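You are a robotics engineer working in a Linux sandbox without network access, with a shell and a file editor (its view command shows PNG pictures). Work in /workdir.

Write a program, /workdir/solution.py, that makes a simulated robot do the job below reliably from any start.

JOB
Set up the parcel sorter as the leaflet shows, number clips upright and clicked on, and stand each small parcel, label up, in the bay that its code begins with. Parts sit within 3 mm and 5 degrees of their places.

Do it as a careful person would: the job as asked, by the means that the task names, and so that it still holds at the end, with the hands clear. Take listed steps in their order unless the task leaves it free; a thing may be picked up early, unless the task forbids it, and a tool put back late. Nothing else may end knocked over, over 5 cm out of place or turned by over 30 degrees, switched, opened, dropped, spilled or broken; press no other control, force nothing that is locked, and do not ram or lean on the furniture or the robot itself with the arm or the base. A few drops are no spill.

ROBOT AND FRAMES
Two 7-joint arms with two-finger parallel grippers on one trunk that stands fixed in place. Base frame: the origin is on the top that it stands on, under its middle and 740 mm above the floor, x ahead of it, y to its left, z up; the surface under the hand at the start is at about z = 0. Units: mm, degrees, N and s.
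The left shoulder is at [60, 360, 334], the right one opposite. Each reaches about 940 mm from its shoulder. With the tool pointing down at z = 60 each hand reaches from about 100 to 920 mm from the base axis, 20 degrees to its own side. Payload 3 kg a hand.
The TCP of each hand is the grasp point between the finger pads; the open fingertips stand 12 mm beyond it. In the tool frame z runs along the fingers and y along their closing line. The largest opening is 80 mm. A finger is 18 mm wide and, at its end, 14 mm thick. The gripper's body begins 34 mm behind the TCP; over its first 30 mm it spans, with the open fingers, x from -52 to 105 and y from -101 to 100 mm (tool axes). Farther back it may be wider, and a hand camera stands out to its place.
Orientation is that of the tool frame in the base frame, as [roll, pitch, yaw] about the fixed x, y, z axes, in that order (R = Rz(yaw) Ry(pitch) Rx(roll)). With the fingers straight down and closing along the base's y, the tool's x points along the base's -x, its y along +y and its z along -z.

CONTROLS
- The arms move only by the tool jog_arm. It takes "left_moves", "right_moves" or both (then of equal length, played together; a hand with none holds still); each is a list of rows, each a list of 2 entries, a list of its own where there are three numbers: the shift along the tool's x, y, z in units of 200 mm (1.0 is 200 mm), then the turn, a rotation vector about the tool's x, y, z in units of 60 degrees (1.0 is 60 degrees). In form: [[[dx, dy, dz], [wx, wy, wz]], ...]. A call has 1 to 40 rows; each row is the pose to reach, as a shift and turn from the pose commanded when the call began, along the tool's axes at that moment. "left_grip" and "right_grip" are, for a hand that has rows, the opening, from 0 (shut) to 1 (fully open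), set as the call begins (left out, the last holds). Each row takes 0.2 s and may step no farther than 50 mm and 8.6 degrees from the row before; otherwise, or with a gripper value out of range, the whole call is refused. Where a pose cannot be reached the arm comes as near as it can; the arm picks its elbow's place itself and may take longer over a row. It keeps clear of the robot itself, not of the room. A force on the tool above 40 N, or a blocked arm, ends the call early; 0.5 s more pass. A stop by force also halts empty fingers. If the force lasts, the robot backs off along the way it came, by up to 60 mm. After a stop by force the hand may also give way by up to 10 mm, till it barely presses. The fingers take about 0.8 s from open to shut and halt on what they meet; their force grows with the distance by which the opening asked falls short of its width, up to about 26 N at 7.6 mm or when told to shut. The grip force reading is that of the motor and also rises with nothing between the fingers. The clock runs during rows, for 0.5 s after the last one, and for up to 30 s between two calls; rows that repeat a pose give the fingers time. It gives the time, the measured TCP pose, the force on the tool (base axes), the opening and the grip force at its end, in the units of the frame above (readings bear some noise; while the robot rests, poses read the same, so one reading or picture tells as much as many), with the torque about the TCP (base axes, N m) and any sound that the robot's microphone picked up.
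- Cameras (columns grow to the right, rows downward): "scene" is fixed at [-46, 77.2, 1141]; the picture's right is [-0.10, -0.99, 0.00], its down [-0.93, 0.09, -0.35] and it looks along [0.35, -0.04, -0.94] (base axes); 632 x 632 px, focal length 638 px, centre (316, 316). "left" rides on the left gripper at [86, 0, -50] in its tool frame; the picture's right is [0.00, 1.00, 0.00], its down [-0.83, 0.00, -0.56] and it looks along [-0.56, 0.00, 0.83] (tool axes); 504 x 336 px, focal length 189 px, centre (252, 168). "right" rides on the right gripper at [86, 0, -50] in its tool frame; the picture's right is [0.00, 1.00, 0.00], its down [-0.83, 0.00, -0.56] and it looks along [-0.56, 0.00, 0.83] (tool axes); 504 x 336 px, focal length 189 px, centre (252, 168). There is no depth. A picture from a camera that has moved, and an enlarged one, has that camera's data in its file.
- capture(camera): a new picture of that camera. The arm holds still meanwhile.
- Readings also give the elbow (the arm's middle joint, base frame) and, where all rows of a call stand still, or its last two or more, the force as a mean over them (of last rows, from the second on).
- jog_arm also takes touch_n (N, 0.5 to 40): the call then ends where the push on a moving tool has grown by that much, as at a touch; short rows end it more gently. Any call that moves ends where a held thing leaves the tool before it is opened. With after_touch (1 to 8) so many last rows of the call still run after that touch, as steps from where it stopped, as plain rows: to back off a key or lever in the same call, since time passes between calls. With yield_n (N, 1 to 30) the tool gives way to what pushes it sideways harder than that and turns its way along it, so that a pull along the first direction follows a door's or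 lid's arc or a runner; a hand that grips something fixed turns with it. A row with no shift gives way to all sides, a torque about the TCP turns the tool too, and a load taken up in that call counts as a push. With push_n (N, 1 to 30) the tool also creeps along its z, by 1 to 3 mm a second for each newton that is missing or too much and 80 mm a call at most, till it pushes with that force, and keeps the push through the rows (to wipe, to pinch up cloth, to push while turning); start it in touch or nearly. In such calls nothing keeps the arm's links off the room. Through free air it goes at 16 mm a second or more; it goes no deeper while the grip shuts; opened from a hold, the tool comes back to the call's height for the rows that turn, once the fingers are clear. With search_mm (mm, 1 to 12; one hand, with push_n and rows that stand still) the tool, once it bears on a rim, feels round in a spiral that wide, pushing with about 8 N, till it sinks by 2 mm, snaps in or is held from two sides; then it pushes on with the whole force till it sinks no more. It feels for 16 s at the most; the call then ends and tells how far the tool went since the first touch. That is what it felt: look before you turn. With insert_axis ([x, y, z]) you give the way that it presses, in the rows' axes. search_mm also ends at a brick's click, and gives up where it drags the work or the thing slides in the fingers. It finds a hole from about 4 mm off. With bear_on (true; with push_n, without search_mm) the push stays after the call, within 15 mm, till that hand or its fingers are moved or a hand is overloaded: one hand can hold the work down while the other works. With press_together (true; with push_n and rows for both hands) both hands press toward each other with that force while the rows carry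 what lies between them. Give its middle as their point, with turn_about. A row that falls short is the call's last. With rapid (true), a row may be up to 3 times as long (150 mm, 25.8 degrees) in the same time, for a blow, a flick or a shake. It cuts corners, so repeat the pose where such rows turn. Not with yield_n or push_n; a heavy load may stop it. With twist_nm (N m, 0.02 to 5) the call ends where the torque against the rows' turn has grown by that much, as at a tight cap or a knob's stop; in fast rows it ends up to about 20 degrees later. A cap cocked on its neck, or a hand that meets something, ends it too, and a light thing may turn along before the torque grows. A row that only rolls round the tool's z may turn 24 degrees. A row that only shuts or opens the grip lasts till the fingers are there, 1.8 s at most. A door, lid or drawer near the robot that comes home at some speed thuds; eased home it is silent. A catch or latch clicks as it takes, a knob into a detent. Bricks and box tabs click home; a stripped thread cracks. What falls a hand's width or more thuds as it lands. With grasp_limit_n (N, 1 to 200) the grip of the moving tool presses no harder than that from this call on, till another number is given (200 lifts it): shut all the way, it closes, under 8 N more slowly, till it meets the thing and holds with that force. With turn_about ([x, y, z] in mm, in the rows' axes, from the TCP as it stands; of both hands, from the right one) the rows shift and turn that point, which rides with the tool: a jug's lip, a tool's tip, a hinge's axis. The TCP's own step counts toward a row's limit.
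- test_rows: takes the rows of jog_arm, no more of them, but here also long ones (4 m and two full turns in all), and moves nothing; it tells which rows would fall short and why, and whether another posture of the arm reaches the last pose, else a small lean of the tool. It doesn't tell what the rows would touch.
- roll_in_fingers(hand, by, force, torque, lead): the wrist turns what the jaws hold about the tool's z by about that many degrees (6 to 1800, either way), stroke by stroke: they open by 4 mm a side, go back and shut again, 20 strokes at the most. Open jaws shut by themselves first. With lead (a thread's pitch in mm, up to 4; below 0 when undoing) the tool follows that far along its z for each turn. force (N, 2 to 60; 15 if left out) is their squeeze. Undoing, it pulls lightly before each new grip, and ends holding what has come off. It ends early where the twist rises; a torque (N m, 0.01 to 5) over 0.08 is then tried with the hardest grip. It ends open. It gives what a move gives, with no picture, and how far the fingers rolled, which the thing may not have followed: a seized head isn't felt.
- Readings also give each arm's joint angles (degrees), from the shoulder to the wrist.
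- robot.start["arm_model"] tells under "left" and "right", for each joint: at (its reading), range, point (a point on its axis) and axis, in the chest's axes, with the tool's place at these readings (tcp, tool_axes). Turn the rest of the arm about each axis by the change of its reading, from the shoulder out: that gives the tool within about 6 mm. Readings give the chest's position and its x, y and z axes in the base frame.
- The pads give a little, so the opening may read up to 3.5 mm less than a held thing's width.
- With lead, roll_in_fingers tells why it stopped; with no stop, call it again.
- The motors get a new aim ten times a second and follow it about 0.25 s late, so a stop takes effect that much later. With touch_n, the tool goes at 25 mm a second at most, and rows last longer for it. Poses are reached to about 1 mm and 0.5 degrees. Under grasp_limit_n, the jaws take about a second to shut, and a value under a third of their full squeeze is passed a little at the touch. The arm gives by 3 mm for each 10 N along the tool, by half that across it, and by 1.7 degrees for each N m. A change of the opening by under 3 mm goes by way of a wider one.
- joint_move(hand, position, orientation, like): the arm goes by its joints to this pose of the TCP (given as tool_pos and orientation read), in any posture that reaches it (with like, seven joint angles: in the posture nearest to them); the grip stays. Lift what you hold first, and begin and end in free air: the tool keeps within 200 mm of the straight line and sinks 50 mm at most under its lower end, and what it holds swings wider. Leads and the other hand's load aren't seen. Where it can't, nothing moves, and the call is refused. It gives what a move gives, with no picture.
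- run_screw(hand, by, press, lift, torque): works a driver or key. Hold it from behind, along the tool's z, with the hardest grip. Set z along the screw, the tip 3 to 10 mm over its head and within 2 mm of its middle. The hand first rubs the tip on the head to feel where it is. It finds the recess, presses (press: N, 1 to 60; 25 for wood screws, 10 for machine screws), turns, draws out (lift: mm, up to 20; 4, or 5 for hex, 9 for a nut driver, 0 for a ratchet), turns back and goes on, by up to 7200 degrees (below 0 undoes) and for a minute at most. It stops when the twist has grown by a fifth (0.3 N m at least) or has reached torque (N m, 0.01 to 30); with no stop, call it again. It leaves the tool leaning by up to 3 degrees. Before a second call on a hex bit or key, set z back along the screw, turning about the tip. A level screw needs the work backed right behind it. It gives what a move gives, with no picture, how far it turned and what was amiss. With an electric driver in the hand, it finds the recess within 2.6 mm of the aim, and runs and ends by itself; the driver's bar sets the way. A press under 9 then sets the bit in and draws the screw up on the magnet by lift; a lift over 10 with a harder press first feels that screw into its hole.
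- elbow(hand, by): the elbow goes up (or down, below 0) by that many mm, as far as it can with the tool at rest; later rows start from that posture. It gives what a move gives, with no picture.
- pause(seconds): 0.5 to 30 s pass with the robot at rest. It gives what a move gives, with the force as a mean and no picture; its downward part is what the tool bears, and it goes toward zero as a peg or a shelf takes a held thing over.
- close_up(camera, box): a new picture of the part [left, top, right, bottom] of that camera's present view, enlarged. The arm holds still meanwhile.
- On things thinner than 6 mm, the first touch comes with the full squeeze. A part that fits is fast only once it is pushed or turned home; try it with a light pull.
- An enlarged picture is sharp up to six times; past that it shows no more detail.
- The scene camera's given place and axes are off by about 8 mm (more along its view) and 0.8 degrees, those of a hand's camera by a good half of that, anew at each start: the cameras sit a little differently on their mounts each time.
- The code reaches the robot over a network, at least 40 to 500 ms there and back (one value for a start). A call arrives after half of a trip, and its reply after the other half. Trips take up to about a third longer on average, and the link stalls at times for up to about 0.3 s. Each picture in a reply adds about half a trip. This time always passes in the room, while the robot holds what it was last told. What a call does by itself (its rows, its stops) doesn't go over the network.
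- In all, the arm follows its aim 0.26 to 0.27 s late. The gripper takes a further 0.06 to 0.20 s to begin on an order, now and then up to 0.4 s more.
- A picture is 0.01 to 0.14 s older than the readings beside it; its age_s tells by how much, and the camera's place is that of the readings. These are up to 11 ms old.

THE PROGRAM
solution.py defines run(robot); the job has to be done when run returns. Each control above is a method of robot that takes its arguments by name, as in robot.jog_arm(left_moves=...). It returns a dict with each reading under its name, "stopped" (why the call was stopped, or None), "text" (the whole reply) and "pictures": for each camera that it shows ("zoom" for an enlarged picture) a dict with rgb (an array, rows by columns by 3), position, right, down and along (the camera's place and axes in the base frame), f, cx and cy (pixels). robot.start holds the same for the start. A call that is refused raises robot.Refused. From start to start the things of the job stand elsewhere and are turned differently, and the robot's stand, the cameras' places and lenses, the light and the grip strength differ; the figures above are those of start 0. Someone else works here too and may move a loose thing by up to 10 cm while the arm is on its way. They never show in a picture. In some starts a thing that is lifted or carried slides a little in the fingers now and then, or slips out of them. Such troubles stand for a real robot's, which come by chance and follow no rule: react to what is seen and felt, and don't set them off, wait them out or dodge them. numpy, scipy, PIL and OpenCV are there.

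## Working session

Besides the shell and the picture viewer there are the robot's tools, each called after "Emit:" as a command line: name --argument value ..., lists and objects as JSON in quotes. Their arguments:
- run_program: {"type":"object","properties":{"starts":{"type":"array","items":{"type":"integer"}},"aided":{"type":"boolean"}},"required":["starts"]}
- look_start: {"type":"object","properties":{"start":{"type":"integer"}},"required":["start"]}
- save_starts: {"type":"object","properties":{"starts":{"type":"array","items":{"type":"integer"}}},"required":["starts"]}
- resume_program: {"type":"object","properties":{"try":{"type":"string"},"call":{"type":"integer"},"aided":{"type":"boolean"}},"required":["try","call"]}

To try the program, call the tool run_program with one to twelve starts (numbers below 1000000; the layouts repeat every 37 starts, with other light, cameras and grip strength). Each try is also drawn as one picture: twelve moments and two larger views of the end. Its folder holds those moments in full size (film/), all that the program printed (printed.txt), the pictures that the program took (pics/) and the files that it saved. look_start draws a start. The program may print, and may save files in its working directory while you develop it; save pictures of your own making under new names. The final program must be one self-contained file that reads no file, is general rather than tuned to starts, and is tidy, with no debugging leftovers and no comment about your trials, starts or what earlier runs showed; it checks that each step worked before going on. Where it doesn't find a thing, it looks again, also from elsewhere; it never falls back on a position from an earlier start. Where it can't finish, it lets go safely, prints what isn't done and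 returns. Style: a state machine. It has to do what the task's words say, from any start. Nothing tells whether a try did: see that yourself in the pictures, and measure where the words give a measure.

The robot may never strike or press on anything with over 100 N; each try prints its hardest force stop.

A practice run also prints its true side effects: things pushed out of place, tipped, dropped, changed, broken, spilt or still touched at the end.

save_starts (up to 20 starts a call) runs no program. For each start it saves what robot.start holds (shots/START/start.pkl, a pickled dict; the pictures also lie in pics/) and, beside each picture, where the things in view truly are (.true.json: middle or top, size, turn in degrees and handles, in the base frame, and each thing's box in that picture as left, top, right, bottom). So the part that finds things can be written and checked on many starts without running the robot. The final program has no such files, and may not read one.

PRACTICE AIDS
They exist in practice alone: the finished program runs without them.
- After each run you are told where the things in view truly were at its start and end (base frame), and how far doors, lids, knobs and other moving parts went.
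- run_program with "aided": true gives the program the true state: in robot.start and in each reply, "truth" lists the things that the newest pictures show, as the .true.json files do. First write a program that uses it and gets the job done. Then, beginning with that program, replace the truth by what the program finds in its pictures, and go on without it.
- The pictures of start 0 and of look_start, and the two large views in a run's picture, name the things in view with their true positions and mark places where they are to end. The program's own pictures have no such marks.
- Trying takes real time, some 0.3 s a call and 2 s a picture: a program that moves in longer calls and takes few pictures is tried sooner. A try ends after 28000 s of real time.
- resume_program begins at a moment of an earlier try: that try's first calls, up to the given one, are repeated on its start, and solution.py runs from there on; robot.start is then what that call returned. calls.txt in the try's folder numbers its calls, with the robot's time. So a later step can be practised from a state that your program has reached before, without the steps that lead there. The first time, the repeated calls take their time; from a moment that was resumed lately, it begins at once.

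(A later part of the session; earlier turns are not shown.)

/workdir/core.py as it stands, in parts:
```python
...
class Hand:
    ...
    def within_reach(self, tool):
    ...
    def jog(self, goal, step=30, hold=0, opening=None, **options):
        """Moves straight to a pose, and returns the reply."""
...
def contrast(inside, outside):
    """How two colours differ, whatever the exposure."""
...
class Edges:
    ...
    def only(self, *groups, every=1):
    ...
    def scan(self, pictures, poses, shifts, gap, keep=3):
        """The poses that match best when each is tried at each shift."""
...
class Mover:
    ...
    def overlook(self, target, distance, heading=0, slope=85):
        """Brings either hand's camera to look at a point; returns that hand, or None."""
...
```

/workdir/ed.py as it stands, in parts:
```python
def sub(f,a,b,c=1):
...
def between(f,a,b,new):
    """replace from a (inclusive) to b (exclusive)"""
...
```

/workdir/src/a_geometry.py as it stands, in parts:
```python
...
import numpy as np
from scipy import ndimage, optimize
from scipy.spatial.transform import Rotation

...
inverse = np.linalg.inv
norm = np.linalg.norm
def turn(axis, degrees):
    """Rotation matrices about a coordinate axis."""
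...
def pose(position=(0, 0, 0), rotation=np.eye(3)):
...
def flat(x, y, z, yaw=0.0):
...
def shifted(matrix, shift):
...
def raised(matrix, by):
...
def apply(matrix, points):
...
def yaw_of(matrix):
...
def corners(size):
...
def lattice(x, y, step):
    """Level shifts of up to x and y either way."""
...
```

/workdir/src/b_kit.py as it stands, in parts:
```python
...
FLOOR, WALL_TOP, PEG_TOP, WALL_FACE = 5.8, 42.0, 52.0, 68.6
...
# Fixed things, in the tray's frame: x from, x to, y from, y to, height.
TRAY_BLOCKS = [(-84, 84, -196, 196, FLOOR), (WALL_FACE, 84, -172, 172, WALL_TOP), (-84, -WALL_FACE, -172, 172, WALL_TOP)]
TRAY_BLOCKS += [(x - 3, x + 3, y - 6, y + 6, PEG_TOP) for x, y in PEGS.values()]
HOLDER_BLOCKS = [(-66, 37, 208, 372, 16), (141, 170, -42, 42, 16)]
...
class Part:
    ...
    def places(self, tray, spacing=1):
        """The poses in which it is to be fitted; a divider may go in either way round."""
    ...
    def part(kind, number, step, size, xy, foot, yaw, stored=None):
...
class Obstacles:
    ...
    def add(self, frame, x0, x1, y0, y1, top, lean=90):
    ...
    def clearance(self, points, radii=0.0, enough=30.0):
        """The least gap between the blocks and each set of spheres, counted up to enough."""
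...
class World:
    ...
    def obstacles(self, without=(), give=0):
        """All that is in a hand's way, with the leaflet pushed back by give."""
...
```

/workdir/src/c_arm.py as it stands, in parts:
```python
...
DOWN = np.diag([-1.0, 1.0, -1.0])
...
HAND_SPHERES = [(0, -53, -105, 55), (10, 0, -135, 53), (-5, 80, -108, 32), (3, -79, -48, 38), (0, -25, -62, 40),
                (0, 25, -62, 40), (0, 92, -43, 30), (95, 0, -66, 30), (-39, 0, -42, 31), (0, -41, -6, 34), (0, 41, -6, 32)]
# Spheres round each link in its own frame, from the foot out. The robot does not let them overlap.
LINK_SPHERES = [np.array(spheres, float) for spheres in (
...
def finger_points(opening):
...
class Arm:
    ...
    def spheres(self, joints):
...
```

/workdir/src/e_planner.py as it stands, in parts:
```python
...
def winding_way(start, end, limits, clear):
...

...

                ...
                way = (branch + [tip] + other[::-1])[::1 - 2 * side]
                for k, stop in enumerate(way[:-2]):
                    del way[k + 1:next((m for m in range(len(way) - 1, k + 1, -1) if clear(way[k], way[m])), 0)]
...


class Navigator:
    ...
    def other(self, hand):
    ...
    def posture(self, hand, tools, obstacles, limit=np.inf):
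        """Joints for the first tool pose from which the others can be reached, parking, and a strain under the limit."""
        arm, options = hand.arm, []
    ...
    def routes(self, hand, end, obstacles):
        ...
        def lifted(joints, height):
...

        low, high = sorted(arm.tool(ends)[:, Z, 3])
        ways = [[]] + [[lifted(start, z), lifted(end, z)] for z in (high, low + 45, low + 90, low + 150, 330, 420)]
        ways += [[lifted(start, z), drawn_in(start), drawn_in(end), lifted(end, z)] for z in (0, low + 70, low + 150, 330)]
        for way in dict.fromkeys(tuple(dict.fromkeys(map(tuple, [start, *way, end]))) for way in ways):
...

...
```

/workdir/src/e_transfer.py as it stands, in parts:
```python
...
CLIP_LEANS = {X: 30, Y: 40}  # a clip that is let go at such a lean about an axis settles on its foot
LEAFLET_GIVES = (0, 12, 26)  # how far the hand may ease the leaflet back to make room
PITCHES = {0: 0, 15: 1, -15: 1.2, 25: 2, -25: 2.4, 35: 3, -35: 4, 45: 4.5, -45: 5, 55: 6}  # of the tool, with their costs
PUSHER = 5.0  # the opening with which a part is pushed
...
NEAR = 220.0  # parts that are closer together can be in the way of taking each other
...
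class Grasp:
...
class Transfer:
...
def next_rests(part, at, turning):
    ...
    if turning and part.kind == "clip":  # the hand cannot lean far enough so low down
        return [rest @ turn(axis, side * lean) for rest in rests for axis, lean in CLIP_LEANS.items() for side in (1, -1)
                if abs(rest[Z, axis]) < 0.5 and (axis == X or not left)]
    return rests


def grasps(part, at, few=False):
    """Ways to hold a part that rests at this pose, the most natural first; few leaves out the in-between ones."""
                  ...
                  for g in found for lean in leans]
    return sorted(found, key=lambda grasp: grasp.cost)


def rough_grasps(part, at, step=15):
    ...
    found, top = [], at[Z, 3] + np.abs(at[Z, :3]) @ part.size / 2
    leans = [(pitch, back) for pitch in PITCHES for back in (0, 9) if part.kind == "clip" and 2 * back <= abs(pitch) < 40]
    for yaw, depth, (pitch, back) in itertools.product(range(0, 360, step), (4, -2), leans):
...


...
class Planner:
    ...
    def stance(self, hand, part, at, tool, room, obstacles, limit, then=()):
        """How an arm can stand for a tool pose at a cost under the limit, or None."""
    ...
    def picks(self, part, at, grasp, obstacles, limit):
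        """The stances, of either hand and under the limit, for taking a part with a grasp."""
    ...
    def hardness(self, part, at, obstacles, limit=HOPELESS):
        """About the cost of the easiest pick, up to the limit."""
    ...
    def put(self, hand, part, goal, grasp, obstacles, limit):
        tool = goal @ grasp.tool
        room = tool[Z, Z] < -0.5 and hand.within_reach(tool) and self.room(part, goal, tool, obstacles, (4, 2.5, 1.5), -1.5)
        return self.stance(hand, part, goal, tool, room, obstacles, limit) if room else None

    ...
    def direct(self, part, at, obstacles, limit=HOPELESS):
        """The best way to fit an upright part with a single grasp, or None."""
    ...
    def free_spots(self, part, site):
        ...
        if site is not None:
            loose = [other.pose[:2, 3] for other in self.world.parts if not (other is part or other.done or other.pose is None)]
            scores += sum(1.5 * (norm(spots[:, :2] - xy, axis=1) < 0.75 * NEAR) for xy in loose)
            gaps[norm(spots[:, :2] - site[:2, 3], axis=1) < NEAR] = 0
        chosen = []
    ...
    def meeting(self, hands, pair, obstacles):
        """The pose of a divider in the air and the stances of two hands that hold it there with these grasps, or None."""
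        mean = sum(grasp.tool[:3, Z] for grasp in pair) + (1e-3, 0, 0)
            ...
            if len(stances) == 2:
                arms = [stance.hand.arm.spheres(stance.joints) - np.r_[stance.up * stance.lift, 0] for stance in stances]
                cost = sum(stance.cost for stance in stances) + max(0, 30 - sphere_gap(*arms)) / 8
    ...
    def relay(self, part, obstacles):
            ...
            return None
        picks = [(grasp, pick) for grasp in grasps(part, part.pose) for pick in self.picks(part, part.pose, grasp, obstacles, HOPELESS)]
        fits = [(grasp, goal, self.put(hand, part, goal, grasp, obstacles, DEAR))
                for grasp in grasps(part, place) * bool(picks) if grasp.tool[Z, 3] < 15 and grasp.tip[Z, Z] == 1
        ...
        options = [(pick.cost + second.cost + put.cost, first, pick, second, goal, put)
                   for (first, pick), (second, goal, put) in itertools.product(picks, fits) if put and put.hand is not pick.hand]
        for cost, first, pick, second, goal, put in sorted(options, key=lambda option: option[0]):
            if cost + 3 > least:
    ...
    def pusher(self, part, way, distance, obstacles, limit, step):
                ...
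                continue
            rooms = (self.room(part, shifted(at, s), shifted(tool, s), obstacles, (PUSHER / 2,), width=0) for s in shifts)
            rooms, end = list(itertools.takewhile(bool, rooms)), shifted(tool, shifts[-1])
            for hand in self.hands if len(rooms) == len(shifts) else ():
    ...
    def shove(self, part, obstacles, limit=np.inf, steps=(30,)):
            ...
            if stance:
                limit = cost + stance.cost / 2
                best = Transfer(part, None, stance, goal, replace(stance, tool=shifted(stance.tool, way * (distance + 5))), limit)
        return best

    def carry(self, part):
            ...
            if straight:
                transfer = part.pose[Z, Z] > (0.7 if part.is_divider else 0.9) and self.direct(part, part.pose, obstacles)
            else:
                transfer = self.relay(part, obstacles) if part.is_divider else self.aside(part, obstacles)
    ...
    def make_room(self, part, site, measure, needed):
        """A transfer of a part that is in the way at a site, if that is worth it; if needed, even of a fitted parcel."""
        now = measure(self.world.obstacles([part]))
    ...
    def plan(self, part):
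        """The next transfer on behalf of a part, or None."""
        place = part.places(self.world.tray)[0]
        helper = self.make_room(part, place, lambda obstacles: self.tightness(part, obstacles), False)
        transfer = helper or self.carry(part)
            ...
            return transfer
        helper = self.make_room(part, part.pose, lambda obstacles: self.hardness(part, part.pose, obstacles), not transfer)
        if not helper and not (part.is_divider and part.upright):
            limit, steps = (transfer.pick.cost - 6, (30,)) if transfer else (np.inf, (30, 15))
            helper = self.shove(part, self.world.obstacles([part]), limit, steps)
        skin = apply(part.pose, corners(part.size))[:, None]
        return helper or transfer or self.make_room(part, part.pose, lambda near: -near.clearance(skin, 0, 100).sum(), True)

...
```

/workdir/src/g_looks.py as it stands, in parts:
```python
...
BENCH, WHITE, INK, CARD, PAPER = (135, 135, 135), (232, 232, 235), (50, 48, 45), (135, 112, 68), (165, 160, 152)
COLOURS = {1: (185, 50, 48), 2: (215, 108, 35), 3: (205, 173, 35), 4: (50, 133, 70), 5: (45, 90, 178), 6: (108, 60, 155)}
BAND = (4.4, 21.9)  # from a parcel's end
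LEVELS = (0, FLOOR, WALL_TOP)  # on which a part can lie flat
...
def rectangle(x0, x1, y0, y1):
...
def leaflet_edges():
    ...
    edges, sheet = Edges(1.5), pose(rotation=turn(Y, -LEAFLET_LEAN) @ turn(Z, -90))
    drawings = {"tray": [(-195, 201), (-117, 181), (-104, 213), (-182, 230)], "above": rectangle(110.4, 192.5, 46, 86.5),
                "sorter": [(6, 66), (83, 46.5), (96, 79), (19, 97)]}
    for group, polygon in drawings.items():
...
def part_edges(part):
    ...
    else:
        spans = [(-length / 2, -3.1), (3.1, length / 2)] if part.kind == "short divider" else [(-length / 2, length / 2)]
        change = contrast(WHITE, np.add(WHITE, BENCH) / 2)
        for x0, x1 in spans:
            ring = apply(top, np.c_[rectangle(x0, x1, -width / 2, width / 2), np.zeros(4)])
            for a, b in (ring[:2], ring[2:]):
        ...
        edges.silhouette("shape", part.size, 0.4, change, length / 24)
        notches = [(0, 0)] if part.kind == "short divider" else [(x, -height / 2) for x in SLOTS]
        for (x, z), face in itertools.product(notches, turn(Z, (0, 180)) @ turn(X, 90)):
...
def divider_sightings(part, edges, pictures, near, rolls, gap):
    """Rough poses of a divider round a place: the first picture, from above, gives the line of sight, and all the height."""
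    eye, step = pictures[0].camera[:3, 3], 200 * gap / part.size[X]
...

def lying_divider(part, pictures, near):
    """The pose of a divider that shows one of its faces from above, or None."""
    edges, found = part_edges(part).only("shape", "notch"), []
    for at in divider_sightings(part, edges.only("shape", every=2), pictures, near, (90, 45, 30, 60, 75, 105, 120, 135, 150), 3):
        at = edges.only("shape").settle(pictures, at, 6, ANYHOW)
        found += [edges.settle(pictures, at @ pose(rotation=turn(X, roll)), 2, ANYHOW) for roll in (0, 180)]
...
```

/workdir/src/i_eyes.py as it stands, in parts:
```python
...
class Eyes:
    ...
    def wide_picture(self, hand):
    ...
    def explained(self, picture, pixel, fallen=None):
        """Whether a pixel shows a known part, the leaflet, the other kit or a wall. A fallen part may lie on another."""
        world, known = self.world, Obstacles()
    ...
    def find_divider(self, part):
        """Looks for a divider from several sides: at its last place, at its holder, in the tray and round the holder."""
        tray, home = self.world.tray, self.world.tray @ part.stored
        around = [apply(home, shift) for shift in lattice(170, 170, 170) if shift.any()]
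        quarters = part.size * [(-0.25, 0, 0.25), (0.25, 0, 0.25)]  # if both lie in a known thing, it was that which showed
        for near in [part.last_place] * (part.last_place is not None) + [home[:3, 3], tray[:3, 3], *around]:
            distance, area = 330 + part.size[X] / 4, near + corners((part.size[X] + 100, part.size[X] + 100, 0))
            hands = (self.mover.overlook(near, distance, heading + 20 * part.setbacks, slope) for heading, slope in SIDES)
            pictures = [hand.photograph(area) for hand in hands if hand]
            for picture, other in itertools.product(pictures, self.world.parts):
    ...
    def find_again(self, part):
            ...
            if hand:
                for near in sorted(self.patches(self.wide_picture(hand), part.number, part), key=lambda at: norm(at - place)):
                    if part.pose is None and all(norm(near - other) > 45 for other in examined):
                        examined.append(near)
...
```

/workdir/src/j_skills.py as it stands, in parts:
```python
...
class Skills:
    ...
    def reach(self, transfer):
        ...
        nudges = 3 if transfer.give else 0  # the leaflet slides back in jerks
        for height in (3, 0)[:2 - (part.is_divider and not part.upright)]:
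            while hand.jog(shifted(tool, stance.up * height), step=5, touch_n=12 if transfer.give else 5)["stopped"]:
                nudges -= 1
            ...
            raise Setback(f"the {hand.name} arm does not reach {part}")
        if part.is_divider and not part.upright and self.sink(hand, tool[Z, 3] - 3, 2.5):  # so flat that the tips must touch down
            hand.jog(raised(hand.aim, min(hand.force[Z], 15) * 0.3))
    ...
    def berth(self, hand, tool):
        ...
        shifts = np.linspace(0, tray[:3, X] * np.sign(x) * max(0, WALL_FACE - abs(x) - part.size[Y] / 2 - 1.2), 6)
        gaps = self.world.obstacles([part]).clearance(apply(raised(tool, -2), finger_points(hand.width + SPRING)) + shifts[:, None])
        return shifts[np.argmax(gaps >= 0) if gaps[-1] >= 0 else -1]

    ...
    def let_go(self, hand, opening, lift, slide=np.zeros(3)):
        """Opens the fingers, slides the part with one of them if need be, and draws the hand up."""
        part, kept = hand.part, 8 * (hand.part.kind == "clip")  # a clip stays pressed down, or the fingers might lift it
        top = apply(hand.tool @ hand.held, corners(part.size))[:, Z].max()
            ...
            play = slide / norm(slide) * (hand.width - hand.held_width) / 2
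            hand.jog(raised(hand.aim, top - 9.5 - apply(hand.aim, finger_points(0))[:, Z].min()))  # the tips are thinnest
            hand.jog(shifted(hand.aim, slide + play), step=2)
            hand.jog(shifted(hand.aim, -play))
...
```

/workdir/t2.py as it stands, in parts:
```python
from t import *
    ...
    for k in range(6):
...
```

```bash
cd /workdir && cp -r src src_bak2 && cat > e.py <<'EOF'
from ed import *
sub('a_geometry.py','from scipy import ndimage, optimize\n','')
sub('b_kit.py','FLOOR), (WALL_FACE, 84, -172, 172, WALL_TOP), (-84,','FLOOR), (WALL_FACE, 84, -172, 172, WALL_TOP),\n               (-84,')
sub('c_arm.py','(-39, 0, -42, 31), (0, -41,','(-39, 0, -42, 31),\n                (0, -41,')
sub('e_planner.py','"""Joints for the first tool pose from which the others can be reached, parking, and a strain under the limit."""','"""Joints for the first tool pose from which the rest can be reached, a park and a strain under the limit."""')
sub('e_planner.py','lifted(end, z)] for z in (0, low + 70','lifted(end, z)]\n                 for z in (0, low + 70')
sub('e_planner.py','for k, stop in enumerate(way[:-2]):','for k in range(len(way) - 2):')
f='e_transfer.py'
sub(f,'55: 6}  # of the tool, with their costs','55: 6}  # of the tool, with costs')
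sub(f,'''for axis, lean in CLIP_LEANS.items() for side in (1, -1)
                if abs''','''for axis, lean in CLIP_LEANS.items()
                for side in (1, -1) if abs''')
between(f,'    leans = [(pitch, back) for pitch in PITCHES','    return sorted(found','''    leans = [(pitch, back) for pitch in PITCHES for back in (0, 9) if 2 * back <= abs(pitch) < 40]
    for yaw, depth, (pitch, back) in itertools.product(range(0, 360, step), (4, -2), leans * (part.kind == "clip")):
        leaning = pose((back * np.sign(pitch), 0, 0), DOWN @ turn(Y, pitch))
        tool = inverse(at) @ flat(*at[:2, 3], top - depth, yaw) @ leaning
        for shift in (0, 20, -20):
            cost = 3 + (depth < 0) + PITCHES[pitch] + back / 4 + abs(shift) / 15
            found.append(Grasp(tool, 24, cost, pose(tool[:3, Y] * shift), exact=False))
''')
sub(f,'''        room = tool[Z, Z] < -0.5 and hand.within_reach(tool) and self.room(part, goal, tool, obstacles, (4, 2.5, 1.5), -1.5)
''','''        able = tool[Z, Z] < -0.5 and hand.within_reach(tool)
        room = able and self.room(part, goal, tool, obstacles, (4, 2.5, 1.5), -1.5)
''')
sub(f,'''            loose = [other.pose[:2, 3] for other in self.world.parts if not (other is part or other.done or other.pose is None)]
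            scores += sum(1.5 * (norm(spots[:, :2] - xy, axis=1) < 0.75 * NEAR) for xy in loose)
''','''            loose = [other for other in self.world.parts if not (other is part or other.done or other.pose is None)]
            scores += sum(1.5 * (norm(spots[:, :2] - other.pose[:2, 3], axis=1) < 0.75 * NEAR) for other in loose)
''')
sub(f,'"""The pose of a divider in the air and the stances of two hands that hold it there with these grasps, or None."""','"""A divider\'s pose in the air and the stances of two hands that hold it there with these grasps, or None."""')
sub(f,'arms = [stance.hand.arm.spheres(stance.joints) - np.r_[stance.up * stance.lift, 0] for stance in stances]','arms = [each.hand.arm.spheres(each.joints) - np.r_[each.up * each.lift, 0] for each in stances]')
sub(f,'for grasp in grasps(part, part.pose) for pick in self.picks(','for grasp in grasps(part, part.pose)\n                 for pick in self.picks(')
sub(f,'itertools.product(picks, fits) if put and','itertools.product(picks, fits)\n                   if put and')
sub(f,'obstacles, (PUSHER / 2,), width=0) for s in shifts)','obstacles, (PUSHER / 2,), width=0)\n                     for s in shifts)')
sub(f,'''                limit = cost + stance.cost / 2
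                best = Transfer(part, None, stance, goal, replace(stance, tool=shifted(stance.tool, way * (distance + 5))), limit)
''','''                limit, end = cost + stance.cost / 2, replace(stance, tool=shifted(stance.tool, way * (distance + 5)))
                best = Transfer(part, None, stance, goal, end, limit)
''')
sub(f,'''                transfer = part.pose[Z, Z] > (0.7 if part.is_divider else 0.9) and self.direct(part, part.pose, obstacles)
''','''                stands = part.pose[Z, Z] > 0.7 if part.is_divider else part.upright
                transfer = stands and self.direct(part, part.pose, obstacles)
''')
sub(f,'"""A transfer of a part that is in the way at a site, if that is worth it; if needed, even of a fitted parcel."""','"""A transfer of a part that is in the way at a site, if worth it; if needed, even of a fitted parcel."""')
sub(f,'''        helper = self.make_room(part, part.pose, lambda obstacles: self.hardness(part, part.pose, obstacles), not transfer)
''','''        helper = self.make_room(part, at, lambda obstacles: self.hardness(part, at, obstacles), not transfer)
''')
sub(f,'''        place = part.places(self.world.tray)[0]
        helper = self.make_room(part, place,''','''        at, place = part.pose, part.places(self.world.tray)[0]
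        helper = self.make_room(part, place,''')
sub(f,'''        skin = apply(part.pose, corners(part.size))[:, None]
        return helper or transfer or self.make_room(part, part.pose, lambda near''','''        skin = apply(at, corners(part.size))[:, None]
        return helper or transfer or self.make_room(part, at, lambda near''')
f='g_looks.py'
sub(f,'3: (205, 173, 35), 4:','3: (205, 173, 35),\n           4:')
sub(f,'''(-182, 230)], "above": rectangle(110.4, 192.5, 46, 86.5),
                "sorter"''','''(-182, 230)],
                "above": rectangle(110.4, 192.5, 46, 86.5), "sorter"''')
sub(f,'''        spans = [(-length / 2, -3.1), (3.1, length / 2)] if part.kind == "short divider" else [(-length / 2, length / 2)]
        change = contrast(WHITE, np.add(WHITE, BENCH) / 2)
        for x0, x1 in spans:
''','''        short, change = part.kind == "short divider", contrast(WHITE, np.add(WHITE, BENCH) / 2)
        for x0, x1 in [(-length / 2, -3.1), (3.1, length / 2)] if short else [(-length / 2, length / 2)]:
''')
sub(f,'notches = [(0, 0)] if part.kind == "short divider" else','notches = [(0, 0)] if short else')
between(f,'    """Rough poses of a divider round a place:','def lying_divider','''    """Rough poses of a divider round a place: the first picture gives the line of sight, and all give the height."""
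    eye, step = pictures[0].camera[:3, 3], 200 * gap / part.size[X]
    poses = [pose((*near[:2], 25), turn(Z, yaw) @ turn(X, roll))
             for yaw, roll in itertools.product(np.arange(0, 180, step), rolls[:2])]
    for seen in edges.scan(pictures[:1], poses, lattice(100, 100, 1.3 * gap), gap):
        sight = (eye - seen[:3, 3]) / (eye[Z] - seen[Z, 3])
        shifts = np.array([sight * up + seen[:3, X] * along for up in range(-22, 40, 3) for along in (-5, 0, 5)])
        poses = [pose(seen[:3, 3], turn(Z, yaw_of(seen)) @ turn(Y, k * step) @ turn(X, roll))
                 for k, roll in itertools.product(range(-5, 6), rolls)]
        yield from edges.scan(pictures, poses, shifts, gap, keep=2)


''')
sub(f,'''    edges, found = part_edges(part).only("shape", "notch"), []
    for at in divider_sightings(part, edges.only("shape", every=2), pictures, near, (90, 45, 30, 60, 75, 105, 120, 135, 150), 3):
''','''    edges, rolls, found = part_edges(part).only("shape", "notch"), (90, 45, 30, 60, 75, 105, 120, 135, 150), []
    for at in divider_sightings(part, edges.only("shape", every=2), pictures, near, rolls, 3):
''')
f='i_eyes.py'
sub(f,'a wall. A fallen part may lie on another."""','a wall; a fallen part may lie on parts."""')
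sub(f,'"""Looks for a divider from several sides: at its last place, at its holder, in the tray and round the holder."""','"""Looks for a divider from several sides: at its last place, its holder, the tray and round the holder."""')
sub(f,'# if both lie in a known thing, it was that which showed','# inside a known thing, if that was mistaken for it')
sub(f,'''            hands = (self.mover.overlook(near, distance, heading + 20 * part.setbacks, slope) for heading, slope in SIDES)
''','''            hands = (self.mover.overlook(near, distance, *side) for side in np.add(SIDES, (20 * part.setbacks, 0)))
''')
sub(f,'''                for near in sorted(self.patches(self.wide_picture(hand), part.number, part), key=lambda at: norm(at - place)):
''','''                patches = self.patches(self.wide_picture(hand), part.number, part)
                for near in sorted(patches, key=lambda patch: norm(patch - place)):
''')
f='j_skills.py'
sub(f,'''        for height in (3, 0)[:2 - (part.is_divider and not part.upright)]:
''','''        touch_down = part.is_divider and not part.upright  # it lies so flat that the tips must feel for the table
        for height in (3, 0)[:2 - touch_down]:
''')
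sub(f,'''if part.is_divider and not part.upright and self.sink(hand, tool[Z, 3] - 3, 2.5):  # so flat that the tips must touch down''','''if touch_down and self.sink(hand, tool[Z, 3] - 3, 2.5):''')
sub(f,'''        gaps = self.world.obstacles([part]).clearance(apply(raised(tool, -2), finger_points(hand.width + SPRING)) + shifts[:, None])
''','''        fingers = apply(raised(tool, -2), finger_points(hand.width + SPRING))
        gaps = self.world.obstacles([part]).clearance(fingers + shifts[:, None])
''')
sub(f,'# a clip stays pressed down, or the fingers might lift it','# a clip stays pressed, or the fingers might lift it')
sub(f,'''            hand.jog(raised(hand.aim, top - 9.5 - apply(hand.aim, finger_points(0))[:, Z].min()))  # the tips are thinnest
''','''            tips = apply(hand.aim, finger_points(0))[:, Z].min()
            hand.jog(raised(hand.aim, top - 9.5 - tips))  # the fingers are thinnest at their tips
''')
EOF
python e.py; python build.py dev_log.py; python lint.py;  awk 'length>120{print FILENAME":"FNR": "$0}' src/*.py | sed 's/^src\///'; python t2.py; python sim.py 16 17
```

```text
once: ['numpy', '__str__']
[]
('clip 5', 'grasp', 'left', np.float64(5.2), np.float64(1.0), array([600., 360.,  10.]), array([454., 179.,  22.]), array([ 0., -0., -1.])) 1.8
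('parcel 5', 'grasp', 'right', np.float64(4.8), np.float64(1.5), array([ 440., -600.,   29.]), array([ 394., -264.,   48.]), array([-0., -0., -1.])) 2.4
('long divider', 'push', 'left', np.float64(6.1), np.float64(2.6), array([432.,  28.,   2.]), array([ 412., -235.,   14.]), array([ 0.,  0., -1.])) 0.6
('long divider', 'grasp', 'left', np.float64(3.4), np.float64(2.9), array([400.,   0., 380.]), array([442., 165.,  13.]), array([ 0., -0., -1.])) 0.7
('short divider 4', 'push', 'left', np.float64(9.0), np.float64(11.5), array([442., 536.,   3.]), array([193., 542.,  26.]), array([-0.22,  0.13, -0.97])) 0.5
('short divider 4', 'grasp', 'left', np.float64(6.9), np.float64(1.1), array([400.,   0., 380.]), array([508., 536.,  14.]), array([-0.,  0., -1.])) 0.4
16 [12s] L0(467,6) r3+0 g26; C4(588,311) l9+2; C6(420,119)~>(520,360) l8+0; P6(217,-371)push>(256,-475) l6+6
17 [13s] C5(183,264) r8+1; C4(414,243)~>(520,-280) l10+2; P5(204,-270)>(440,-180) l3+0
```

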